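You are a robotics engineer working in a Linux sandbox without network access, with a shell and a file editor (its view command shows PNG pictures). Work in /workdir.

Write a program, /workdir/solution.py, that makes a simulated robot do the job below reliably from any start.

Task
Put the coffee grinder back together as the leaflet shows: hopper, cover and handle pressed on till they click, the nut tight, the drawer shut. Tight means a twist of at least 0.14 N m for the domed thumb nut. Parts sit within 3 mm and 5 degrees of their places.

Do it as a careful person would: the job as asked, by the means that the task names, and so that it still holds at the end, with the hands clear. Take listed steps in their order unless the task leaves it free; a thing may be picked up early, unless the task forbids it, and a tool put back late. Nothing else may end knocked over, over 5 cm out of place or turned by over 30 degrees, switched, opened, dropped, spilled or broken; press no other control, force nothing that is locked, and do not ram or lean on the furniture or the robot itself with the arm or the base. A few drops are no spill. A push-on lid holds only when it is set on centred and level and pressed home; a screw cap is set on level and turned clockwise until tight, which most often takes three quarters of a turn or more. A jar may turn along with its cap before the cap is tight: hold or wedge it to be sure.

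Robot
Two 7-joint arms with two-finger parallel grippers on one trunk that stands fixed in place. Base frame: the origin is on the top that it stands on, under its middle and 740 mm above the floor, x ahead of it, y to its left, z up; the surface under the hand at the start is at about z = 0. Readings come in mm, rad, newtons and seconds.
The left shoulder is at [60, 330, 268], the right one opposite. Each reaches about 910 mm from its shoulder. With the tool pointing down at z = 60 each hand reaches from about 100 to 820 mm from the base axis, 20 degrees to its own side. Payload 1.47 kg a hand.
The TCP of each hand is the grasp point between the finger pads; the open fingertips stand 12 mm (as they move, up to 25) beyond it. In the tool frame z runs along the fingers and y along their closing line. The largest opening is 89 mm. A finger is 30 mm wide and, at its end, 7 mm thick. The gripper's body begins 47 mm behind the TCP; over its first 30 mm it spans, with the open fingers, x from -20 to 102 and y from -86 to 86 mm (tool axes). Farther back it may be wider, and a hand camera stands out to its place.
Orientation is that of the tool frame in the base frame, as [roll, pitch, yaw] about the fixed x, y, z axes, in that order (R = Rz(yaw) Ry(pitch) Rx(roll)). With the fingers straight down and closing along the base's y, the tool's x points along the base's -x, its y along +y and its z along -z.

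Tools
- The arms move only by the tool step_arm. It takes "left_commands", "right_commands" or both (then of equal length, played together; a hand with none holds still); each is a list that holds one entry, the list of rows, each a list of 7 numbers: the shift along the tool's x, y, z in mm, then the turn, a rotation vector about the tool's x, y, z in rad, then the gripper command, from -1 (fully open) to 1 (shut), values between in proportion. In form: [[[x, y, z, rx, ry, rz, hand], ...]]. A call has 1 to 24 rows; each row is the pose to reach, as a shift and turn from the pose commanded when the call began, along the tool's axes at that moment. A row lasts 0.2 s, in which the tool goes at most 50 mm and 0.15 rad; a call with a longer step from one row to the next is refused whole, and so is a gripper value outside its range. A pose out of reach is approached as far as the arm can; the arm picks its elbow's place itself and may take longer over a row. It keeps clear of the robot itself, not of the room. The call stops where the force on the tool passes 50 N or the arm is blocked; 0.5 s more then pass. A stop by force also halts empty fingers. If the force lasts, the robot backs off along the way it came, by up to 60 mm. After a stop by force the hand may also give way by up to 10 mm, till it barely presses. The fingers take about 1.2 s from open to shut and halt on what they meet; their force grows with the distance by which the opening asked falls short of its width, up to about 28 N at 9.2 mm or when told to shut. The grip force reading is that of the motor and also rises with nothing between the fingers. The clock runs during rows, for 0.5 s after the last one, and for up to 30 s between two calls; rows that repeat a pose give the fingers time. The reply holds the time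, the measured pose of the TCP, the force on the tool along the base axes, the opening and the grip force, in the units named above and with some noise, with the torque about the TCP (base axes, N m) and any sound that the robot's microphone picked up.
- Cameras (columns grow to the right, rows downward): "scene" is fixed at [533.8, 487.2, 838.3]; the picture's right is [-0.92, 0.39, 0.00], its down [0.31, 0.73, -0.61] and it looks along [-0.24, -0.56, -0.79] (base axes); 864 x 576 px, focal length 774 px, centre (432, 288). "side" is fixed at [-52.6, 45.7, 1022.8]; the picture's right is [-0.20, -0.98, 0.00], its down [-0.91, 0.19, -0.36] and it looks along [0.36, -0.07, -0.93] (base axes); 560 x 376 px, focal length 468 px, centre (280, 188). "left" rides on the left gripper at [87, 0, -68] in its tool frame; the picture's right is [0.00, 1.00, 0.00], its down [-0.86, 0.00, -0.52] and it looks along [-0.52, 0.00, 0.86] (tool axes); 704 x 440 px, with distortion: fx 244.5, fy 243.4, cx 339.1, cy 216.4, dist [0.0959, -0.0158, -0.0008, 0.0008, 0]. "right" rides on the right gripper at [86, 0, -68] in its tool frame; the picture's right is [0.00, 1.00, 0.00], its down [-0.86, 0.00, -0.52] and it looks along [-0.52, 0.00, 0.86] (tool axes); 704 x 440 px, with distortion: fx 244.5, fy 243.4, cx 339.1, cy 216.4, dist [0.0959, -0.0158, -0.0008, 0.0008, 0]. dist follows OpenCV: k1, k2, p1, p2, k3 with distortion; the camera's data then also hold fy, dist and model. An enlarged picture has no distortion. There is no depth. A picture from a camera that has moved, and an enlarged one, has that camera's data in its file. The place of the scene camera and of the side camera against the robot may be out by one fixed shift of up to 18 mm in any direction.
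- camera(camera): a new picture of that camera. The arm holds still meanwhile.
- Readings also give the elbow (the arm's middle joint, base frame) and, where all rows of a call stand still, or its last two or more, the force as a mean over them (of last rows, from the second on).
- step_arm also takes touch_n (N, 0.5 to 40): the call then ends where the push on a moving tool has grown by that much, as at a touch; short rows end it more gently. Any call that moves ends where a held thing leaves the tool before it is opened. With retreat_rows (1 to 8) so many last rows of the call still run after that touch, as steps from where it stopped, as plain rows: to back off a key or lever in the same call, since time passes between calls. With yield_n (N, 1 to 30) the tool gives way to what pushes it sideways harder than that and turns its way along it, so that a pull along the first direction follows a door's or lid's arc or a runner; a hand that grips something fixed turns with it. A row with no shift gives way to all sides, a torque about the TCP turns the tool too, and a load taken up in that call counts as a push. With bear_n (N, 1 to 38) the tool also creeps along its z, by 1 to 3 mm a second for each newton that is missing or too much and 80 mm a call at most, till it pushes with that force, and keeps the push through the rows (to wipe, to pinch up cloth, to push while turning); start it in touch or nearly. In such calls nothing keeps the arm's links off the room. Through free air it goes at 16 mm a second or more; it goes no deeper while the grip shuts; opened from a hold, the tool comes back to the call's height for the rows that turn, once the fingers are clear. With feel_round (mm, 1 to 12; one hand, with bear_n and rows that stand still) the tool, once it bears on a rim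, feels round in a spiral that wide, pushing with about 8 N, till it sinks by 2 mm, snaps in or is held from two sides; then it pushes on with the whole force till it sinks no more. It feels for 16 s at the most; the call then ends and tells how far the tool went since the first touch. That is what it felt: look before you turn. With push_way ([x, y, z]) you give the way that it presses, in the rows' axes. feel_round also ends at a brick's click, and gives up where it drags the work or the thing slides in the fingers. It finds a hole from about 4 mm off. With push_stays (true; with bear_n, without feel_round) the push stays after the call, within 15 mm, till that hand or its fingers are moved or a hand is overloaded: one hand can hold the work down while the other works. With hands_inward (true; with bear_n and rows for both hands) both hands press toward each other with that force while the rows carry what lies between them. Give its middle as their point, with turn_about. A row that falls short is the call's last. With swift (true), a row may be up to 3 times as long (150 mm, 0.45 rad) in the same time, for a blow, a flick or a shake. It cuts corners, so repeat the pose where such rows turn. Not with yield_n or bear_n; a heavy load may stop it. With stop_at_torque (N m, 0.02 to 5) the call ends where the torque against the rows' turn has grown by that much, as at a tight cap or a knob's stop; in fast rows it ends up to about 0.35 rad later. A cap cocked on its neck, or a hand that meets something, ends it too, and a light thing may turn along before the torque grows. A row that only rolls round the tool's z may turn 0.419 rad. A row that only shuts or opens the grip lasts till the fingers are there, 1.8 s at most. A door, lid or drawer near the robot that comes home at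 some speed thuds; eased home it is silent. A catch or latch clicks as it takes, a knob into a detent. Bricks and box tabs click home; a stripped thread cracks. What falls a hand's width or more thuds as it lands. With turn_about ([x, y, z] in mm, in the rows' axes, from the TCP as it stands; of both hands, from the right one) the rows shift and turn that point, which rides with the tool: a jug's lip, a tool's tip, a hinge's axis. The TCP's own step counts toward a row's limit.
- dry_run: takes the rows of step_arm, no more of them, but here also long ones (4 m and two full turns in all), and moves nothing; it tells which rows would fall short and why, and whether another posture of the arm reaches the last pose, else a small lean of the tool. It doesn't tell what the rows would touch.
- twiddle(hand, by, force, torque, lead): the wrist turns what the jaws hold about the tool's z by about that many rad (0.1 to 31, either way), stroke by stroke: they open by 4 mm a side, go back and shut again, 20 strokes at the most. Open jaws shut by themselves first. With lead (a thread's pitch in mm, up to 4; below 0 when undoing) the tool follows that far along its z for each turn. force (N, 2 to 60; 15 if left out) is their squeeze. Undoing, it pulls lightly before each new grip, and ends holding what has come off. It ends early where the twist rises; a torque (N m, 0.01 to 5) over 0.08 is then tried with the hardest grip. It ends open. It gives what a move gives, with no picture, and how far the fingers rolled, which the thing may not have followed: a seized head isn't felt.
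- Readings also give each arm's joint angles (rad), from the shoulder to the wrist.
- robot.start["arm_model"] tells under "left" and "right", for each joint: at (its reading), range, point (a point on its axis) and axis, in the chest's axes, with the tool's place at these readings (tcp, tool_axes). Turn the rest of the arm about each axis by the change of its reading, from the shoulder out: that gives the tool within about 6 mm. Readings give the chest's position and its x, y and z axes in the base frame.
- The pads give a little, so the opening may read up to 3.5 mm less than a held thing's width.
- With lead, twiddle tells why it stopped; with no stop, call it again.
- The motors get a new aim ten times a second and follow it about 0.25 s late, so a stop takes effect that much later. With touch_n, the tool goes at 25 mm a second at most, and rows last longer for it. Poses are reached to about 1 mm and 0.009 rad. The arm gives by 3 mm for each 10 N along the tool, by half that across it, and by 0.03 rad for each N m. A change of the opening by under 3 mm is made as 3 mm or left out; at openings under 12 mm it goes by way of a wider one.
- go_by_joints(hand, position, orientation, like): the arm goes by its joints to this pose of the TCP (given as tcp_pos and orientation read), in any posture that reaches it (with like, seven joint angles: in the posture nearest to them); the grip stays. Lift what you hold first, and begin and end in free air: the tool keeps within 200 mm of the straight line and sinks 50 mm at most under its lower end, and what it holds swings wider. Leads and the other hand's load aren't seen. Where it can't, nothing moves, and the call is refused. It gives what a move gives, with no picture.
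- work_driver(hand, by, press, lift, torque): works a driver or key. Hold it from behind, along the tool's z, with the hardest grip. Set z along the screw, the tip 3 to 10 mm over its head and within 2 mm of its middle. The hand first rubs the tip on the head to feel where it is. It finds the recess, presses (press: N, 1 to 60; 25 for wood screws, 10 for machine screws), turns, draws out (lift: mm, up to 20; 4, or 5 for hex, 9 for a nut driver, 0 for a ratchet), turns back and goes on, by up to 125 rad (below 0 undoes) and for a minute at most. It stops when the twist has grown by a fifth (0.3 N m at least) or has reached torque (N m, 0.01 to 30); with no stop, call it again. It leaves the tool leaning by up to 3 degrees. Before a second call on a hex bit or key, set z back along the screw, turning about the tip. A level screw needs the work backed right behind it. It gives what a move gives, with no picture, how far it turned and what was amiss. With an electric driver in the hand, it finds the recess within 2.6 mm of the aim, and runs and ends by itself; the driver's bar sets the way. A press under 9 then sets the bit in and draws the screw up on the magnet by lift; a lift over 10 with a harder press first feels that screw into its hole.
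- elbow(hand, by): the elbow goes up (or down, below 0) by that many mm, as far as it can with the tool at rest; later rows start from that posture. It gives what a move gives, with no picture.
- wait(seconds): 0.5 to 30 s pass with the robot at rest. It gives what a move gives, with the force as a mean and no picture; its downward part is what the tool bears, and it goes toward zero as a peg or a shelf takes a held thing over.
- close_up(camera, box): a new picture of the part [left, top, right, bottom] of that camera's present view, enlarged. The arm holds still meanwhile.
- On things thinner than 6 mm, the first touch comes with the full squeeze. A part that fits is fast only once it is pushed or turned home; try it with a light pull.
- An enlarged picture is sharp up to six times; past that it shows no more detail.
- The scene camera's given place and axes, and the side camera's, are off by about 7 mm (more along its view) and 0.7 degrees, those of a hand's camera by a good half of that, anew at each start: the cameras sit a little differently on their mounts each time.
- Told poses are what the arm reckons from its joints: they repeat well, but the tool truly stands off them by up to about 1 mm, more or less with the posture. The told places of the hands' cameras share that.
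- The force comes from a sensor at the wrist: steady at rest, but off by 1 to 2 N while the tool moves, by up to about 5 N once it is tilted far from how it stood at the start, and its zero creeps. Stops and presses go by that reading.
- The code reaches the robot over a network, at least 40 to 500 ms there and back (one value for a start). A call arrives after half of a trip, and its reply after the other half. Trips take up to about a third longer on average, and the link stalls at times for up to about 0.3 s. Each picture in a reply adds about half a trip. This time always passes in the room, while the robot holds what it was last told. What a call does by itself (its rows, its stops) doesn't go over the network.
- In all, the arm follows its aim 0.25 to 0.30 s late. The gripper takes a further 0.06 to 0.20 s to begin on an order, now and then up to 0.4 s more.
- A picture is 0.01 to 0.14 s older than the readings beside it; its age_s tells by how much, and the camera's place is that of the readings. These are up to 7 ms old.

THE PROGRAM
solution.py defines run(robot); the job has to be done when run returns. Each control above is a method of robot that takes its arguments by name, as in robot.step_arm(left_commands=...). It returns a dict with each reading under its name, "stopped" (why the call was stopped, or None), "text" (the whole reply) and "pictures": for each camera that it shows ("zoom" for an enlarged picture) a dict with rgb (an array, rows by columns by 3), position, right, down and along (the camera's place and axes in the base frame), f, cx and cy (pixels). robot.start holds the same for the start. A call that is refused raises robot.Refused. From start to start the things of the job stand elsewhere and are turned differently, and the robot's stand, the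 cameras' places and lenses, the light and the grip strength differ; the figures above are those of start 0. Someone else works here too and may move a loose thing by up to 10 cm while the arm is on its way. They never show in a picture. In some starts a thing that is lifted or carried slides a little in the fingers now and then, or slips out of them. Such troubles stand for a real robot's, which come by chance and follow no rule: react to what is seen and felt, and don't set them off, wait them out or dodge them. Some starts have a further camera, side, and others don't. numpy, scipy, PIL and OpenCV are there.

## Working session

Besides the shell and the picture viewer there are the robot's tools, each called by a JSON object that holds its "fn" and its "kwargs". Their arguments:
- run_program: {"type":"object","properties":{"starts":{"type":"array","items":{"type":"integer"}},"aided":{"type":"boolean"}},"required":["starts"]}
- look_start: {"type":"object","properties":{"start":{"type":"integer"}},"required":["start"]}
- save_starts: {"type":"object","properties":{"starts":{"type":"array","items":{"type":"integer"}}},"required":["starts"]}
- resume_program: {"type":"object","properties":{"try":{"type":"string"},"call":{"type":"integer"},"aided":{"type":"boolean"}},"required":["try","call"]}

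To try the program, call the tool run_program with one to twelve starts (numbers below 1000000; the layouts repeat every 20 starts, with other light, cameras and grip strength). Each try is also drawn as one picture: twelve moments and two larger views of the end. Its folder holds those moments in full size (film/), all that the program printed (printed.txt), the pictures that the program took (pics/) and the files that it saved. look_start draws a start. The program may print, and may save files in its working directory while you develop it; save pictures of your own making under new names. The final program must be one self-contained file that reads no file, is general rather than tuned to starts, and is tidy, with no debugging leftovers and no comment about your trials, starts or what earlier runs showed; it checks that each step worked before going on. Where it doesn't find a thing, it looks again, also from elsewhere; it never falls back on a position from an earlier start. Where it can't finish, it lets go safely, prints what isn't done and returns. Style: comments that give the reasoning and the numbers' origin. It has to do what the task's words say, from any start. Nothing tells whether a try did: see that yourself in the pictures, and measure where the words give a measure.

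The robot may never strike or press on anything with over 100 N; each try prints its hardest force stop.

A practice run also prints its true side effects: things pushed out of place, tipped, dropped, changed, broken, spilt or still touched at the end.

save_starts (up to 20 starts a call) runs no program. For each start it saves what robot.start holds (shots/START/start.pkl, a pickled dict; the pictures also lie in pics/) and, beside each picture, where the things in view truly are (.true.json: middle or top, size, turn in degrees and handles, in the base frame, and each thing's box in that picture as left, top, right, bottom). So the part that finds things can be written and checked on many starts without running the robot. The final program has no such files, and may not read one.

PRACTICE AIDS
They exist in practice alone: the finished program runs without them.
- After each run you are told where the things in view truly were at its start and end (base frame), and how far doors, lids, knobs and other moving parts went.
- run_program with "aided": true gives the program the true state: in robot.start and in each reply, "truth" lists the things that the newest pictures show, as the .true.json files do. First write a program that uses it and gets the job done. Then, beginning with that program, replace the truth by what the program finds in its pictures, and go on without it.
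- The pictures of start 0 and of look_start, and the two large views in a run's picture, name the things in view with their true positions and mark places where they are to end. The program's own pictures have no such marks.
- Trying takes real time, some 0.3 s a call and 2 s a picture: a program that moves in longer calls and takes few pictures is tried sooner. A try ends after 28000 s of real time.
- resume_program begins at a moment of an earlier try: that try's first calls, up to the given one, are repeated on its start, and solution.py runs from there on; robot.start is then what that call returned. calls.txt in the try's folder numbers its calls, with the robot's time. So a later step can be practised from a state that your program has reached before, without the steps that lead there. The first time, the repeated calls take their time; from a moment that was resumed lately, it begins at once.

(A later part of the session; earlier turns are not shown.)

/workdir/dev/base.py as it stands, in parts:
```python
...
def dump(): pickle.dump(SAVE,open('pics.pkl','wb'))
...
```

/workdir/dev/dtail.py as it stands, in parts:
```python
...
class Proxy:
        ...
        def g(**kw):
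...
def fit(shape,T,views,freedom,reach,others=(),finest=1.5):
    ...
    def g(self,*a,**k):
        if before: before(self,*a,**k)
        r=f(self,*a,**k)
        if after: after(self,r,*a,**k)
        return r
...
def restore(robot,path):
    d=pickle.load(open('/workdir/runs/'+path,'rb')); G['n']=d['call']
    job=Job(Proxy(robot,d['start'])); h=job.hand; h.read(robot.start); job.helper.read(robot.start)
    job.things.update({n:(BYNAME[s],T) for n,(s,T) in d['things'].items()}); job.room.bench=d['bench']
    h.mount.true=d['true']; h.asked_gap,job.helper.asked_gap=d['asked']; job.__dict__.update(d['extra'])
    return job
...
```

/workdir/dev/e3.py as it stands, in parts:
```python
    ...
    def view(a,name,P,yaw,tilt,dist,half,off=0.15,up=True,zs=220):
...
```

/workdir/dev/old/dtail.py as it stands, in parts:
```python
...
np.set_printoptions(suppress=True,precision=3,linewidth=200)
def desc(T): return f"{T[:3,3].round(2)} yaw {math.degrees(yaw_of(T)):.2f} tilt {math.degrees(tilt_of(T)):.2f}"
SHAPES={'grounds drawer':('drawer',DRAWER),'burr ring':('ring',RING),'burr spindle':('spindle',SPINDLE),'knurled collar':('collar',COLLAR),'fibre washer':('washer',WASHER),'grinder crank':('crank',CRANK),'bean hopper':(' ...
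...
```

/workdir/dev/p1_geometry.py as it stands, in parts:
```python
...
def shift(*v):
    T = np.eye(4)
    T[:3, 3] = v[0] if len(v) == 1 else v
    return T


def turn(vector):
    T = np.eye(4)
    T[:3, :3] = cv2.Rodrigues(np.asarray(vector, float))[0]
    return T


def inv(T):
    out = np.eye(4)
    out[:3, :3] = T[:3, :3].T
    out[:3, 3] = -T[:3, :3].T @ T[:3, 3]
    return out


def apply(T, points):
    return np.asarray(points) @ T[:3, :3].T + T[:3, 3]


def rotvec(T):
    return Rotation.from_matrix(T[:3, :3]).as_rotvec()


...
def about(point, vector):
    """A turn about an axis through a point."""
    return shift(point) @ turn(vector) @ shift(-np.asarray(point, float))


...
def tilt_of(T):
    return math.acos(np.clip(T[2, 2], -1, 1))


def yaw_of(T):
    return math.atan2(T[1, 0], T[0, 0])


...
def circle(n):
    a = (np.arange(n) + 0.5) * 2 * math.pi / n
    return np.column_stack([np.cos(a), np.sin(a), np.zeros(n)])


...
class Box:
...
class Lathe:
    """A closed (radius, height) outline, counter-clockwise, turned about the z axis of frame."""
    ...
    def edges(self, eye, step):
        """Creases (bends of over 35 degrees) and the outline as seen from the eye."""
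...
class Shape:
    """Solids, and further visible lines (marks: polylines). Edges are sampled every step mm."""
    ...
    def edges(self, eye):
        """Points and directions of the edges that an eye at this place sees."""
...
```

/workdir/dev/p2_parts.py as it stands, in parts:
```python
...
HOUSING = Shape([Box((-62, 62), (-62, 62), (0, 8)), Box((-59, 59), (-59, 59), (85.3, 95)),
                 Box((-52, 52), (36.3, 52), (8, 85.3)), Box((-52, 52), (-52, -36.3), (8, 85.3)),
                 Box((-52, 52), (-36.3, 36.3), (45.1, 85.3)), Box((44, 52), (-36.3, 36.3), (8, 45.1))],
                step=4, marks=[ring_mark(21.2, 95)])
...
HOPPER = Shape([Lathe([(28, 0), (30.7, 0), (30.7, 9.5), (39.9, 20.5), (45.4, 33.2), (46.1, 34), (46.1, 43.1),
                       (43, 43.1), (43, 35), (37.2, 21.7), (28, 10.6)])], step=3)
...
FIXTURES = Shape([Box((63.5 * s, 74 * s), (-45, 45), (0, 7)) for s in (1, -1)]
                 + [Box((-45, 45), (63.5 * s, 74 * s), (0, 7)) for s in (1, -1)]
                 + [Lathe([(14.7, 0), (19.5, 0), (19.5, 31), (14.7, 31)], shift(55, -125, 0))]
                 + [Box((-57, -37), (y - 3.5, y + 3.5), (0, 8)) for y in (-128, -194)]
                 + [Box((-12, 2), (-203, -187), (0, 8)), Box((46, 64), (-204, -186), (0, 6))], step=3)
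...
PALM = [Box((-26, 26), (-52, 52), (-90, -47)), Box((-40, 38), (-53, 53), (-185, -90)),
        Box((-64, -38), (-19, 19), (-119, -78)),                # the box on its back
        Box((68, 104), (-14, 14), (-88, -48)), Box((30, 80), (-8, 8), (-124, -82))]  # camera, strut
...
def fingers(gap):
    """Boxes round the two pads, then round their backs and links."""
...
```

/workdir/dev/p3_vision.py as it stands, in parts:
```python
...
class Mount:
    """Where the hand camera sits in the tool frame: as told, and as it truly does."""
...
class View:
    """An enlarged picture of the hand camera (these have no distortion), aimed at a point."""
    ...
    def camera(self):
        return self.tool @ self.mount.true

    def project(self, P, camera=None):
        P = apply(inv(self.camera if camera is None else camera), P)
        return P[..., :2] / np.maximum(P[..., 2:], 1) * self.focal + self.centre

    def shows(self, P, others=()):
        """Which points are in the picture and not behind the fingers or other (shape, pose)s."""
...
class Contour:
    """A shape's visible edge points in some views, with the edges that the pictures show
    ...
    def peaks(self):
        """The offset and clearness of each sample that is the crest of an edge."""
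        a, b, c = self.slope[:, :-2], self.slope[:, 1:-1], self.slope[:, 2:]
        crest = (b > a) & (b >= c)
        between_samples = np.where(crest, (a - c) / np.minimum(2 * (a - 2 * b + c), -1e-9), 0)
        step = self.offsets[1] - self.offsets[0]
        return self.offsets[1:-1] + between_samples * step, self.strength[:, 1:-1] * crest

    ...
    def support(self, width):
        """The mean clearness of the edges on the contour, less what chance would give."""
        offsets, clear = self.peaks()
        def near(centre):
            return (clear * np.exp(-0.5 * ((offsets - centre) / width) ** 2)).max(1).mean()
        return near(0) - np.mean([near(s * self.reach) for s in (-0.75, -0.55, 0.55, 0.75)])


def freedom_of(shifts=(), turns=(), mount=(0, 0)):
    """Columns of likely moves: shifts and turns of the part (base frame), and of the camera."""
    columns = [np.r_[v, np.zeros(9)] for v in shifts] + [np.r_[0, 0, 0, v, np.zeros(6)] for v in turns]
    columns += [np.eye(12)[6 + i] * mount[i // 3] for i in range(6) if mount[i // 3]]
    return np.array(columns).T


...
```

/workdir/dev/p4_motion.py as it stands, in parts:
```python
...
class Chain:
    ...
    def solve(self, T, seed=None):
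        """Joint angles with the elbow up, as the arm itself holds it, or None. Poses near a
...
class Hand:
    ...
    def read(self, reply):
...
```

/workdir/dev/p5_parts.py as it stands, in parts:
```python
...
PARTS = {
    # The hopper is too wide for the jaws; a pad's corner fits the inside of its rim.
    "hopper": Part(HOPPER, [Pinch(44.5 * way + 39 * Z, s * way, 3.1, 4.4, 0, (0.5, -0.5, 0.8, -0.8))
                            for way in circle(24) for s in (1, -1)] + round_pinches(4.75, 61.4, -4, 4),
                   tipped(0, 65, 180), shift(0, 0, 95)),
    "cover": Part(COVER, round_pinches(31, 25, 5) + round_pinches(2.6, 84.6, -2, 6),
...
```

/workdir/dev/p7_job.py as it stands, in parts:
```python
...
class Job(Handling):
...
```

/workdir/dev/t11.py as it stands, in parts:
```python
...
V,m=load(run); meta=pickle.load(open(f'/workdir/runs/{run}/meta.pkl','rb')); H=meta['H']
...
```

View /workdir/v/a.png

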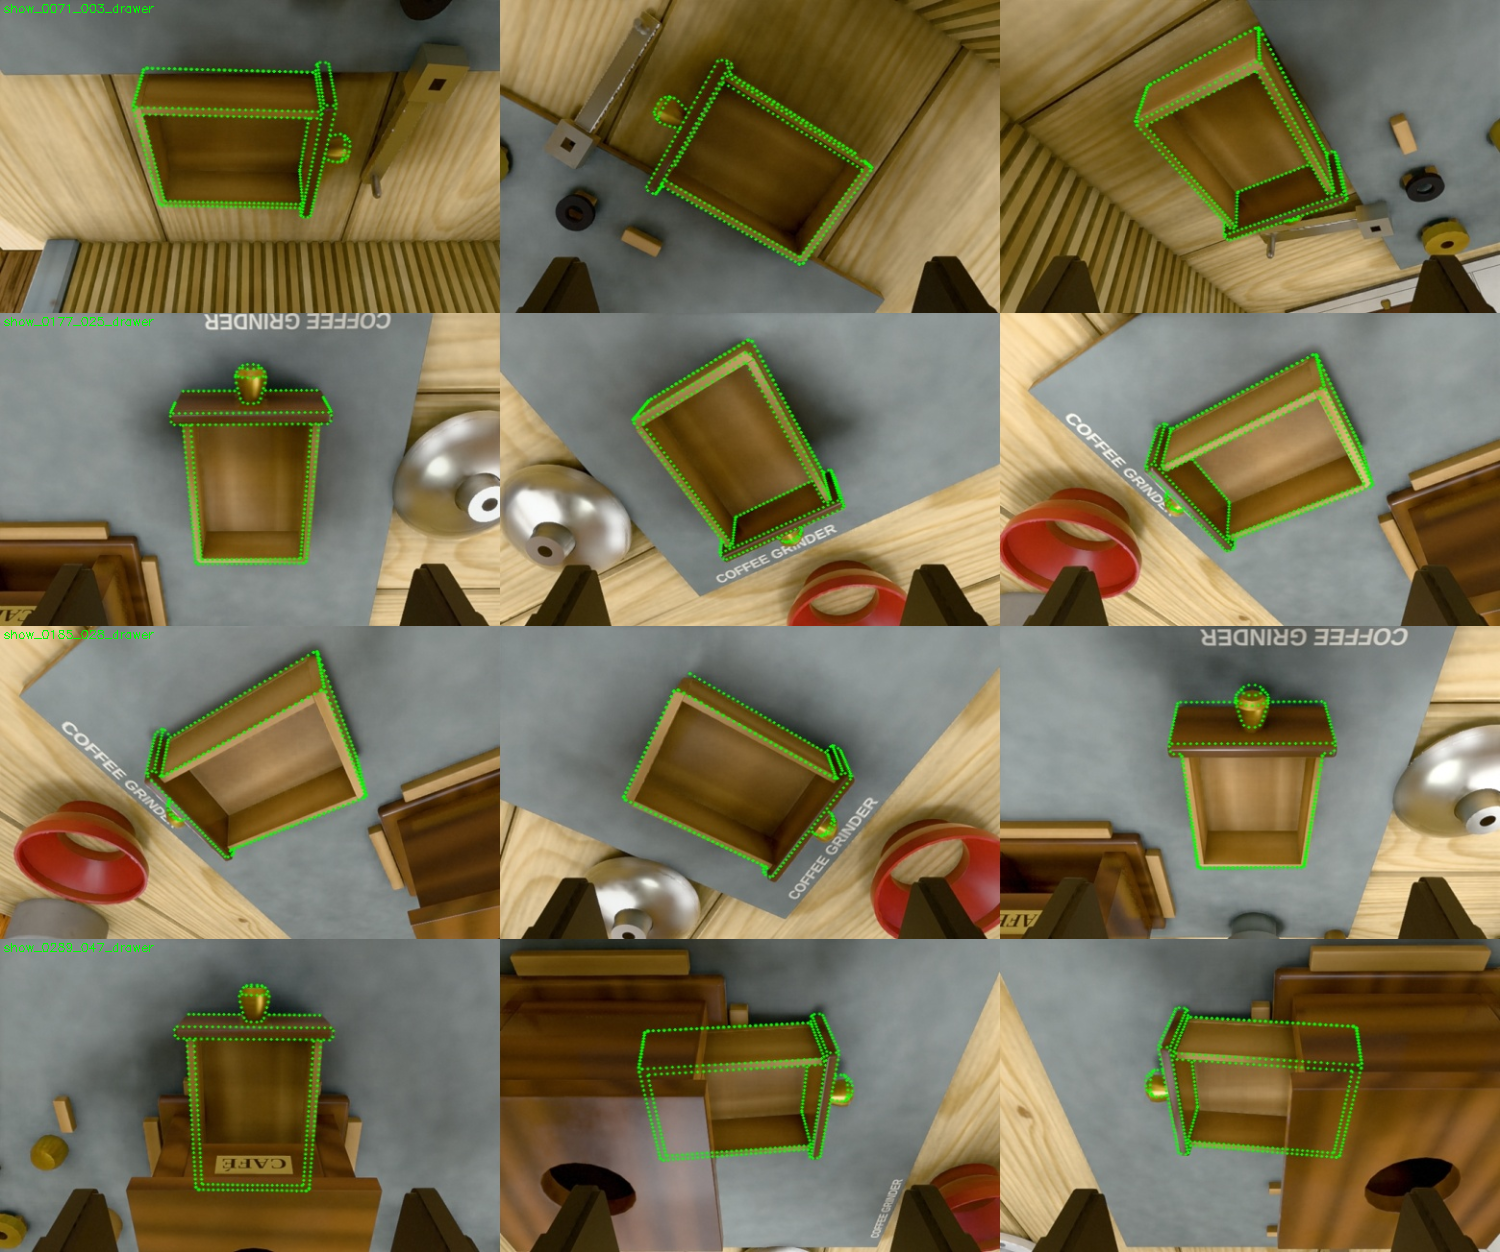

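```bash
cd /workdir; cat > dev/dv.py <<'E'
"""dev helpers"""
import pickle,sys,time,glob,json,os
for _f in sorted(glob.glob('/workdir/dev/p[1-7]*.py')): exec(open(_f).read())
np.set_printoptions(suppress=True,precision=2,linewidth=200)
BYNAME={n:p.shape for n,p in PARTS.items()}; BYNAME.update(fixtures=FIXTURES,housing=HOUSING,runway=Job.RUNWAY)
def draw(view,items,w=600,gamma=0.75,rad=7):
    im=np.ascontiguousarray(view.rgb[:,:,::-1]); im=(255*(im/255.)**gamma).astype(np.uint8)
    k=w/im.shape[1]; im=cv2.resize(im,None,fx=k,fy=k,interpolation=cv2.INTER_AREA if k<1 else cv2.INTER_CUBIC)
    for n,(shape,T) in enumerate(items):
        P,_=shape.edges(apply(inv(T),view.camera[:3,3])); P=apply(T,P); P=P[view.shows(P,items[:n]+items[n+1:])]
        for u in (view.project(P)+0.5)*k-0.5: cv2.circle(im,(int(u[0]*8),int(u[1]*8)),rad,[(0,255,0),(255,0,255),(255,255,0)][n%3],-1,cv2.LINE_AA,3)
    return im
def tile(ims,cols,out='/workdir/v/a.png'):
    h=max(i.shape[0] for i in ims); w=max(i.shape[1] for i in ims)
    ims=[cv2.copyMakeBorder(i,0,h-i.shape[0],0,w-i.shape[1],0) for i in ims]
    while len(ims)%cols: ims.append(np.zeros_like(ims[0]))
    cv2.imwrite(out,np.vstack([np.hstack(ims[i:i+cols]) for i in range(0,len(ims),cols)]))
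def desc(T): return f"{T[:3,3].round(2)} yaw {math.degrees(yaw_of(T)):.2f} tilt {math.degrees(tilt_of(T)):.2f}"
def unpack(d,m):
    v=View.__new__(View); v.rgb=d['rgb'] if 'rgb' in d else cv2.imdecode(d['jpg'],1); v.mount=m; v.focal=d['focal']; v.centre=d['centre']; v.size=np.array(v.rgb.shape[1::-1]); v.tool=d['tool']; v.slopes={}; v.scale=d.get('scale',1.5)
    v.fingers=[Box(*zip(b.lo-2,b.hi+2)) for b in fingers(min(d['gap'],89))+PALM[:1]]; return v
def show(path):
    f=glob.glob('/workdir/runs/'+path+'*.pkl')[0]
    d=pickle.load(open(f,'rb')); m=Mount(d['views'][0]['told']); m.true=d['views'][0]['true']
    d['views']=[unpack(v,m) for v in d['views']]
    o=d['others']; d['others']=[(BYNAME[n],T) for n,T in (o.items() if isinstance(o,dict) else o)]
    return d
E
cat > dev/t15.py <<'E'
exec(open('/workdir/dev/dv.py').read())
for k in ['0021_002','0071_003','0071_005','0077_006','0109_012','0164_021','0164_023','0177_025','0177_026','0185_028','0185_029','0185_030','0289_047','0289_048','0301_051','0331_057']:
    d=show('034_start0/show_'+k); sh=BYNAME[d['name']]; T=d['T2']; out=[]
    for v in d['views']:
        c=Contour(sh,T,[v],1.5,d['others']); s0=c.support(0.3)
        C=v.camera
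        T2,s=fit(sh,T,[v],freedom_of([0.7*C[:3,0],0.7*C[:3,1]]),3,d['others'])
        out.append(f"{s0:.2f}->{s:.2f} n{c.count} {((T2-T)[:3,3]@C[:3,:2]).round(1)} sc{v.scale:.1f}")
    print(k,d['name'],f't{math.degrees(tilt_of(T)):.0f} y{math.degrees(yaw_of(T)):.0f}',' | '.join(out))
E
python3 dev/t15.py
```

```text
0021_002 housing t0 y-0 0.33->0.43 n265 [-0.1 -0.3] sc2.4 | 0.41->0.51 n267 [0.1 0.2] sc2.4 | 0.29->0.40 n292 [-0.1 -0.2] sc2.5 | 0.35->0.36 n450 [-0.1  0.1] sc2.5 | 0.30->0.36 n406 [0.2 0.2] sc2.5 | 0.27->0.52 n145 [ 0.2 -0.4] sc2.4
0071_003 drawer t1 y178 0.30->0.30 n411 [-0.1 -0. ] sc2.3 | 0.17->0.21 n361 [ 0.7 -1. ] sc2.4 | 0.30->0.33 n474 [0.2 0.1] sc2.4
0071_005 drawer t178 y179 0.30->0.31 n333 [0.1 0. ] sc2.3 | 0.06->0.09 n298 [-0.6 -0.7] sc2.4 | 0.18->0.14 n373 [-0.3 -0.9] sc2.4
0077_006 hopper t0 y-0 0.06->0.16 n305 [ 0.5 -0.2] sc3.0 | 0.30->0.33 n340 [-0.2 -0.1] sc3.0 | 0.25->0.36 n338 [0.3 0.2] sc3.0
0109_012 hopper t0 y60 0.27->0.34 n307 [0.1 0.3] sc3.0 | 0.10->0.14 n291 [ 0.3 -0. ] sc2.9 | 0.20->0.32 n307 [ 0.4 -0.2] sc3.0
0164_021 drawer t1 y-0 0.21->0.16 n280 [ 0.1 -0.2] sc2.3 | 0.35->0.37 n475 [-0.   0.1] sc2.4 | 0.27->0.25 n479 [ 0.6 -0.4] sc2.4
0164_023 drawer t179 y180 0.15->0.28 n278 [-0.3 -0.2] sc2.3 | 0.07->0.33 n360 [-0.6  0.1] sc2.4 | 0.29->0.33 n361 [ 0.2 -0.2] sc2.4
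0177_025 drawer t1 y-0 0.15->0.20 n298 [ 0.9 -0.3] sc2.4 | 0.05->0.07 n460 [ 0.2 -0.1] sc2.4 | 0.28->0.36 n479 [ 0.4 -0.2] sc2.4
0177_026 drawer t179 y-0 0.12->-0.07 n278 [ 0.8 -0.3] sc2.4 | 0.27->0.31 n354 [ 0.2 -0.1] sc2.4 | 0.37->0.38 n377 [-0.1 -0.1] sc2.4
0185_028 drawer t179 y-1 0.38->0.39 n378 [ 0.1 -0.1] sc2.3 | 0.03->0.14 n309 [ 0.5 -0.4] sc2.4 | 0.02->0.07 n297 [0.3 1.2] sc2.4
0185_029 drawer t0 y-0 0.22->0.25 n479 [-0.  -0.2] sc2.3 | 0.08->0.20 n390 [0.6 0.3] sc2.4 | 0.12->0.16 n310 [0.5 1.2] sc2.4
0185_030 drawer t1 y180 0.30->0.35 n408 [ 0.3 -0.2] sc2.3 | 0.08->0.11 n380 [0.2 0.3] sc2.4 | 0.14->0.08 n390 [0.2 0.1] sc2.4
0289_047 drawer t6 y-1 0.16->0.11 n192 [ 0.3 -0.1] sc2.4 | 0.25->0.27 n269 [ 0.1 -0.1] sc2.4 | 0.14->0.12 n267 [0.2 0.1] sc2.4
0289_048 drawer t175 y90 0.17->0.21 n209 [0.3 0.1] sc2.4 | 0.22->0.24 n232 [ 0.1 -0.2] sc2.4 | 0.19->0.22 n190 [-0.2  0. ] sc2.4
0301_051 drawer t175 y179 0.12->0.07 n219 [-0.5  0.3] sc2.4 | 0.16->0.21 n185 [ 0.1 -0.9] sc2.3 | 0.42->0.43 n188 [ 0.1 -0.1] sc2.4Traceback (most recent call last):
  File "/workdir/dev/t15.py", line 5, in <module>
    c=Contour(sh,T,[v],1.5,d['others']); s0=c.support(0.3)
                                            ~~~~~~~~~^^^^^
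  File "<string>", line 157, in support
  File "<string>", line 118, in peaks
AttributeError: 'Contour' object has no attribute 'slope'
```

```bash
cd /workdir; cat > dev/t15.py <<'E'
exec(open('/workdir/dev/dv.py').read())
d=show('034_start0/show_0177_025'); sh=BYNAME[d['name']]; T=d['T2']
ims=[]
for v in d['views']:
    im=draw(v,[(sh,T)],w=2112,rad=10); u=v.project(apply(T,sh.cloud))*2112/v.size[0]; lo=u.min(0).astype(int)-20; hi=u.max(0).astype(int)+20
    ims.append(im[max(lo[1],0):hi[1],max(lo[0],0):hi[0]]); print(v.size,ims[-1].shape)
tile(ims[:2],2)
E
python3 dev/t15.py
```

```text
[704 442] (885, 722, 3)
[704 442] (979, 937, 3)
[704 442] (879, 1004, 3)
```

View /workdir/v/a.png

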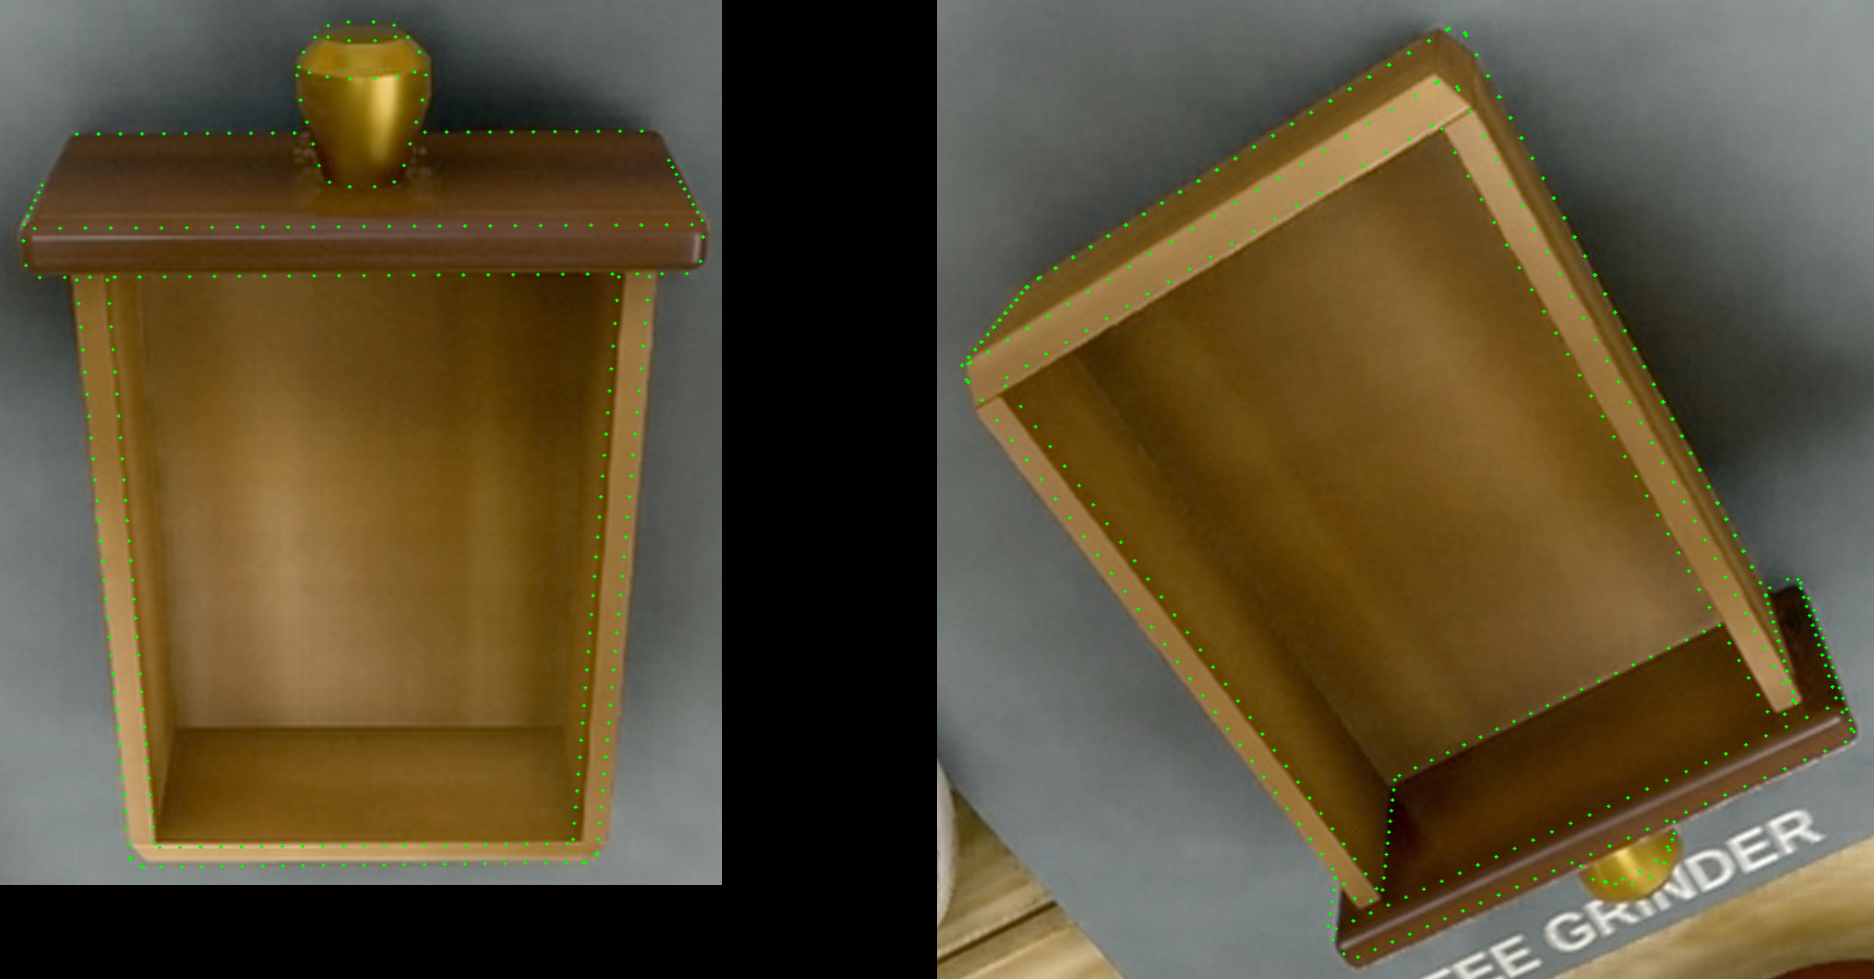

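```bash
cd /workdir; cat > dev/t15.py <<'E'
exec(open('/workdir/dev/dv.py').read())
def build(L=93,W=34.5,H=35,t=3.7,fl=3.7,b=0,PT=6,PW=39.8,PH=38,tb=3.7):
    w=W-t
    return Shape([Box((0, L), (-W, W), (b, fl)), Box((L-tb, L), (-W, W), (b, H)),
                Box((0, L), (w, W), (b, H)), Box((0, L), (-W, -w), (b, H)),
                Box((-PT, 0), (-PW, PW), (0, PH)),
                Lathe([(0, 0), (5, 0), (7.9, 11), (7.9, 14), (5, 17.7), (0, 17.7)],
                      shift(-PT, 0, 18.5) @ turn(-math.pi / 2 * Y))], step=3, marks=[[(0,w,fl),(L-tb,w,fl),(L-tb,-w,fl),(0,-w,fl)]])
# per-view free pose (6 dof), shared dims
V=[]
for k in ['0071_003','0164_021','0177_025','0185_029','0197_032']:
    d=show('034_start0/show_'+k)
    for v in d['views']: V.append([v,d['T2'],d['others']])
par=dict(L=93,W=34.5,H=35,t=3.7,fl=3.7,b=0,PT=6,PW=39.8,PH=38,tb=3.7)
for r in range(4):
    sh=build(**par); ss=[]
    for e in V:
        v,T,o=e; C=v.camera
        e[1],s=fit(sh,T,[v],freedom_of([0.7*C[:3,0],0.7*C[:3,1],1.0*C[:3,2]],0.005*np.eye(3)),3,o); ss.append(s)
    print(np.array(ss),np.mean(ss))
    for k in par:
        if k in('W',): continue
        xs=par[k]+np.linspace(-1.5,1.5,7)/1.5**r; sc=[]
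        for x in xs:
            s=build(**{**par,k:x}); tot=0
            for v,T,o in V:
                c=Contour(s,T,[v],1.5,o); off,cl=c.peaks(); tot+=(cl*np.exp(-0.5*(off/0.3)**2)).max(1).mean()
            sc.append(tot)
        sc=np.array(sc); w=np.exp((sc-sc.max())/(np.ptp(sc)*0.15+1e-6)); par[k]=round(float(w@xs/w.sum()),2)
    print(par,flush=True)
for v,T,o in V: print(desc(T), (v.camera[:3,2]).round(2))
E
time python3 dev/t15.py
```

```text
[0.28 0.27 0.33 0.42 0.45 0.34 0.24 0.37 0.34 0.35 0.38 0.34 0.35 0.4  0.32] 0.3450169720109505
{'L': 92.99, 'W': 34.5, 'H': 34.93, 't': 3.69, 'fl': 4.38, 'b': 0.25, 'PT': 5.71, 'PW': 39.49, 'PH': 38.25, 'tb': 4.17}
[0.3  0.29 0.3  0.51 0.46 0.39 0.31 0.46 0.39 0.4  0.43 0.39 0.39 0.43 0.42] 0.3923905293696198
{'L': 92.98, 'W': 34.5, 'H': 34.82, 't': 3.69, 'fl': 4.55, 'b': 0.44, 'PT': 5.63, 'PW': 39.4, 'PH': 38.42, 'tb': 4.28}
[0.3  0.29 0.31 0.53 0.45 0.41 0.32 0.47 0.42 0.43 0.45 0.37 0.42 0.44 0.4 ] 0.40087736184450123
{'L': 92.97, 'W': 34.5, 'H': 34.73, 't': 3.71, 'fl': 4.69, 'b': 0.57, 'PT': 5.56, 'PW': 39.31, 'PH': 38.55, 'tb': 4.36}
[0.31 0.29 0.3  0.53 0.44 0.43 0.33 0.46 0.44 0.45 0.45 0.37 0.44 0.45 0.4 ] 0.40685453282319006
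{'L': 92.95, 'W': 34.5, 'H': 34.64, 't': 3.72, 'fl': 4.87, 'b': 0.63, 'PT': 5.53, 'PW': 39.24, 'PH': 38.63, 'tb': 4.45}
[ 376.28 -331.63   -1.31] yaw 178.41 tilt 0.82 [-0.01 -0.86 -0.51]
[ 376.46 -332.63    1.08] yaw 178.19 tilt 0.19 [-0.14  0.25 -0.96]
[ 376.   -331.41   -0.95] yaw 178.00 tilt 0.69 [ 0.61 -0.36 -0.71]
[263.18  85.32  11.11] yaw -0.17 tilt 0.42 [ 0.51 -0.01 -0.86]
[264.86  84.99   8.78] yaw -0.31 tilt 0.94 [-0.61  0.36 -0.7 ]
[265.69  85.88   9.63] yaw -0.43 tilt 0.67 [-0.36 -0.61 -0.71]
[263.28  85.46  11.01] yaw -0.03 tilt 0.56 [ 0.51 -0.01 -0.86]
[266.08  84.09  10.2 ] yaw -0.19 tilt 0.78 [-0.44  0.26 -0.86]
[265.71  85.86   9.25] yaw -0.37 tilt 0.66 [-0.36 -0.61 -0.71]
[265.84  85.89   9.52] yaw -0.31 tilt 0.69 [-0.44 -0.74 -0.51]
[265.29  84.32   9.52] yaw -0.37 tilt 1.30 [-0.24  0.45 -0.86]
[263.5   85.6   10.71] yaw -0.16 tilt 0.42 [ 0.71 -0.01 -0.7 ]
[265.9   85.8    9.44] yaw -0.32 tilt 0.73 [-0.44 -0.74 -0.51]
[265.73  84.39   9.73] yaw -0.37 tilt 1.36 [-0.25  0.45 -0.86]
[263.31  85.59  10.91] yaw -0.03 tilt 0.21 [ 0.71 -0.01 -0.71]
real	0m39.624s
user	0m42.075s
sys	0m0.204s
```

```bash
cd /workdir; cat > dev/t16.py <<'E'
exec(open('/workdir/dev/dv.py').read())
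def build(L=93,W=34.5,H=34.7,t=3.7,fl=4.7,b=0.5,PT=5.6,PW=39.3,PH=38.5,tb=4.3):
    w=W-t
    return Shape([Box((0, L), (-W, W), (b, fl)), Box((L-tb, L), (-W, W), (b, H)),
                Box((0, L), (w, W), (b, H)), Box((0, L), (-W, -w), (b, H)),
                Box((-PT, 0), (-PW, PW), (0, PH)),
                Lathe([(0, 0), (5, 0), (7.9, 11), (7.9, 14), (5, 17.7), (0, 17.7)],
                      shift(-PT, 0, 18.5) @ turn(-math.pi / 2 * Y))], step=3, marks=[[(0,w,fl),(L-tb,w,fl),(L-tb,-w,fl),(0,-w,fl)]])
D=build()
groups=[(HOUSING,['0021_002']),(D,['0071_003']),(D,['0177_025','0185_029','0197_032']),(HOPPER,['0077_006']),(HOPPER,['0109_012','0127_015']),(HOUSING,['0325_056'])]
G=[]; m=None
for sh,ks in groups:
    ds=[show('034_start0/show_'+k) for k in ks]; V=[v for d in ds for v in d['views']]
    if m is None: m=V[0].mount; m.true=show('034_start0/show_0071_003')['views'][0].mount.true
    for v in V: v.mount=m
    G.append([sh,ds[0]['T2'],V,ds[0]['others']])
def bundle(G,reach,widths):
    Cs=[Contour(sh,T,V,reach,o) for sh,T,V,o in G]; n=len(G)
    A=[];off=[];cl=[]
    for i,c in enumerate(Cs):
        a=np.zeros((c.count,6*n+6)); a[:,6*i:6*i+6]=c.moves[:,:6]*[2,2,2,.02,.02,.02]; a[:,-6:]=c.moves[:,6:]*[3,3,3,.01,.01,.01]; A.append(a); o,k=c.peaks(); off.append(o); cl.append(k)
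    A,off,cl=map(np.vstack,(A,off,cl)); x=np.zeros(A.shape[1])
    for width in widths:
        weight=cl*np.exp(-0.5*((off-(A@x)[:,None])/width)**2); total=weight.sum(1); aim=(weight*off).sum(1)/(total+1e-9); w=total/(total+0.15)
        x=np.linalg.solve(A.T@(A*w[:,None])+0.3*np.eye(len(x)),A.T@(w*aim))
    for i,c in enumerate(Cs):
        mv=x[6*i:6*i+6]*[2,2,2,.02,.02,.02]; G[i][1]=shift(mv[:3])@about(c.pivot,mv[3:])@G[i][1]
    mv=x[-6:]*[3,3,3,.01,.01,.01]; m.true=m.true@shift(mv[:3])@turn(mv[3:])
def rep():
    E=inv(m.told)@m.true; print('mount',E[:3,3],np.degrees(rotvec(E)))
    for sh,T,V,o in G:
        out=[]
        for v in V:
            s0=Contour(sh,T,[v],1.5,o).support(0.3); C=v.camera
            T2,s=fit(sh,T,[v],freedom_of([0.7*C[:3,0],0.7*C[:3,1]]),1.5,o); out.append(f"{s0:.2f}>{s:.2f}{((T2-T)[:3,3]@C[:3,:2]).round(1)}")
        print(desc(T),' '.join(out))
rep()
for r in (4,3,3,2,2,1.5,1.5,1.5): bundle(G,r,r*np.array([.4,.3,.2,.15,.15,.15,.15,.15]))
rep()
E
time python3 dev/t16.py
```

```text
mount [ 0.6   3.65 -0.61] [ 0.36 -0.47  0.12]
[419.65 -55.96  10.  ] yaw -0.08 tilt 0.00 0.33>0.42[-0.1 -0.3] 0.41>0.52[0.1 0.2] 0.30>0.41[-0.1 -0.2] 0.35>0.36[-0.1  0.1] 0.29>0.36[0.2 0.2] 0.29>0.53[ 0.2 -0.4]
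[ 376.56 -331.52   -1.49] yaw 178.14 tilt 0.54 0.23>0.30[-0.3  0.2] 0.19>0.17[ 0.2 -0.1] 0.26>0.27[-0.  -0.1]
[264.87  84.57   7.56] yaw -0.49 tilt 1.15 0.08>0.16[-0.2 -0.3] 0.06>0.18[ 0.2 -0.5] 0.24>0.32[ 0.5 -0.1] 0.16>0.26[ 0.5 -0.1] 0.07>0.08[ 0.1 -0. ] 0.07>0.13[-0.1  0.5] 0.18>0.18[0.2 0.1] 0.05>0.07[-0.  -0.1] 0.09>0.16[0.  0.5]
[216.26 -45.83   9.09] yaw -0.00 tilt 0.16 0.06>0.16[ 0.3 -0.1] 0.30>0.33[-0.2 -0.1] 0.25>0.36[0.3 0.2]
[157.03  83.15  -1.1 ] yaw 60.04 tilt 0.17 0.27>0.34[0.1 0.3] 0.10>0.14[ 0.3 -0.1] 0.20>0.32[ 0.4 -0.2] 0.26>0.26[0. 0.] 0.23>0.33[0.3 0.2] 0.14>0.32[0.4 0.3]
[421.07 -55.69  10.  ] yaw -0.07 tilt 0.00 0.44>0.47[ 0.1 -0.1] 0.36>0.44[0.2 0.1] 0.34>0.45[ 0.3 -0. ]
mount [ 0.57  2.7  -1.02] [-0.08 -0.52  0.08]
[419.74 -55.95  11.04] yaw -0.02 tilt 0.09 0.12>0.25[-0.2 -0.5] 0.43>0.47[-0.1  0.1] 0.36>0.45[-0.2 -0.1] 0.28>0.32[-0.2  0.1] 0.26>0.27[-0.1 -0. ] 0.45>0.51[-0.1 -0.2]
[ 376.26 -331.79   -0.12] yaw 178.15 tilt 1.00 0.29>0.29[-0.1 -0. ] 0.21>0.20[-0.1 -0. ] 0.29>0.29[-0. -0.]
[265.1   85.01   9.47] yaw 0.02 tilt 1.06 0.18>0.23[-0.1 -0.3] 0.20>0.23[ 0.3 -0.1] 0.43>0.43[-0. -0.] 0.42>0.42[ 0. -0.] 0.18>0.27[0.5 0.2] 0.16>0.17[0.  0.2] 0.41>0.41[ 0.1 -0.1] 0.22>0.25[0.2 0.2] 0.13>0.17[0.1 0.2]
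[216.42 -45.68  10.45] yaw 0.00 tilt 0.42 0.34>0.37[0.2 0.1] 0.23>0.28[-0.1 -0.2] 0.27>0.35[0.2 0.3]
[157.14  83.23   0.35] yaw 60.04 tilt 0.14 0.29>0.32[0.1 0.2] 0.32>0.33[0. 0.] 0.27>0.32[ 0.1 -0.2] 0.29>0.29[0. 0.] 0.27>0.30[0.  0.1] 0.36>0.38[0.  0.1]
[421.29 -56.2   10.85] yaw -0.03 tilt 0.39 0.48>0.49[-0.1  0. ] 0.25>0.48[0.1 0.4] 0.40>0.41[ 0.1 -0. ]
real	0m3.898s
user	0m4.803s
sys	0m0.236s
```

```bash
cd /workdir; ls runs/034_start0/pics | wc -l; ls runs/034_start0/pics | head -20; cut -c1-110 runs/034_start0/calls.txt | sed -n 60,135p; awk '{print $2,$3,$4}' runs/034_start0/calls.txt | head -3
```

```text
198
000_left.json
000_left.png
000_right.json
000_right.png
000_scene.json
000_scene.png
000_side.json
000_side.png
003_zoom.json
003_zoom.png
006_zoom.json
006_zoom.png
009_zoom.json
009_zoom.png
012_zoom.json
012_zoom.png
014_zoom.json
014_zoom.png
018_zoom.json
018_zoom.png
60 83.4 s go_by_joints
61 83.5 s close_up
62 85.1 s go_by_joints
63 86.5 s go_by_joints
64 86.6 s close_up
65 117.8 s wait
66 119.7 s go_by_joints
67 119.8 s close_up
68 123.2 s go_by_joints
69 123.4 s close_up
70 127.1 s go_by_joints
71 127.2 s close_up
72 130.7 s go_by_joints
73 130.8 s close_up
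74 134.6 s go_by_joints
75 134.7 s close_up
76 136.4 s go_by_joints
77 136.6 s close_up
78 142.4 s step_arm
79 143.4 s step_arm
80 144.8 s go_by_joints
81 144.8 s close_up
82 146.0 s step_arm
83 147.0 s step_arm
84 148.1 s step_arm
85 149.1 s step_arm
86 151.9 s step_arm
87 152.9 s step_arm
88 154.0 s step_arm
89 155.0 s step_arm
90 156.0 s step_arm
91 157.5 s step_arm
92 158.5 s step_arm
93 158.6 s close_up
94 160.4 s step_arm
95 161.6 s go_by_joints
96 163.1 s go_by_joints
97 163.2 s close_up
98 164.8 s step_arm
99 166.4 s step_arm
100 168.4 s step_arm
101 169.6 s step_arm
102 170.6 s step_arm
103 172.3 s step_arm
104 173.8 s go_by_joints
105 173.9 s close_up
106 177.8 s go_by_joints
107 177.9 s close_up
108 182.6 s go_by_joints
109 182.7 s close_up
110 185.0 s go_by_joints
111 185.1 s close_up
112 187.7 s go_by_joints
113 189.5 s go_by_joints
114 191.4 s go_by_joints
115 193.3 s go_by_joints
116 193.4 s close_up
117 195.5 s go_by_joints
118 196.9 s go_by_joints
119 198.5 s go_by_joints
120 198.6 s close_up
121 201.6 s go_by_joints
122 201.7 s close_up
123 204.3 s go_by_joints
124 204.4 s close_up
125 206.0 s go_by_joints
126 210.9 s go_by_joints
127 211.0 s close_up
128 215.5 s go_by_joints
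129 217.9 s go_by_joints
130 220.2 s go_by_joints
131 222.6 s go_by_joints
132 223.9 s go_by_joints
133 225.3 s go_by_joints
134 227.1 s step_arm
135 228.2 s step_arm
2.0 s step_arm
3.2 s go_by_joints
3.3 s close_up
```

```bash
cd /workdir; cat >> dev/t16.py <<'E'
pickle.dump((m.true,[g[1] for g in G]),open('/workdir/dev/b34.pkl','wb'))
T=G[0][1]; T=shift(T[0,3],T[1,3],10)@turn(yaw_of(T)*Z)
ims=[]
for v in [G[0][2][i] for i in (0,2,3,4)]:
    im=draw(v,[(HOUSING,T)],w=1760,rad=10,gamma=0.6); u=v.project(apply(T,HOUSING.cloud))*1760/v.size[0]; lo=u.min(0).astype(int)-20; hi=u.max(0).astype(int)+20
    ims.append(im[max(lo[1],0):hi[1],max(lo[0],0):hi[0]])
tile(ims,2)
E
python3 dev/t16.py >/dev/null
```

```text
(no output)
```

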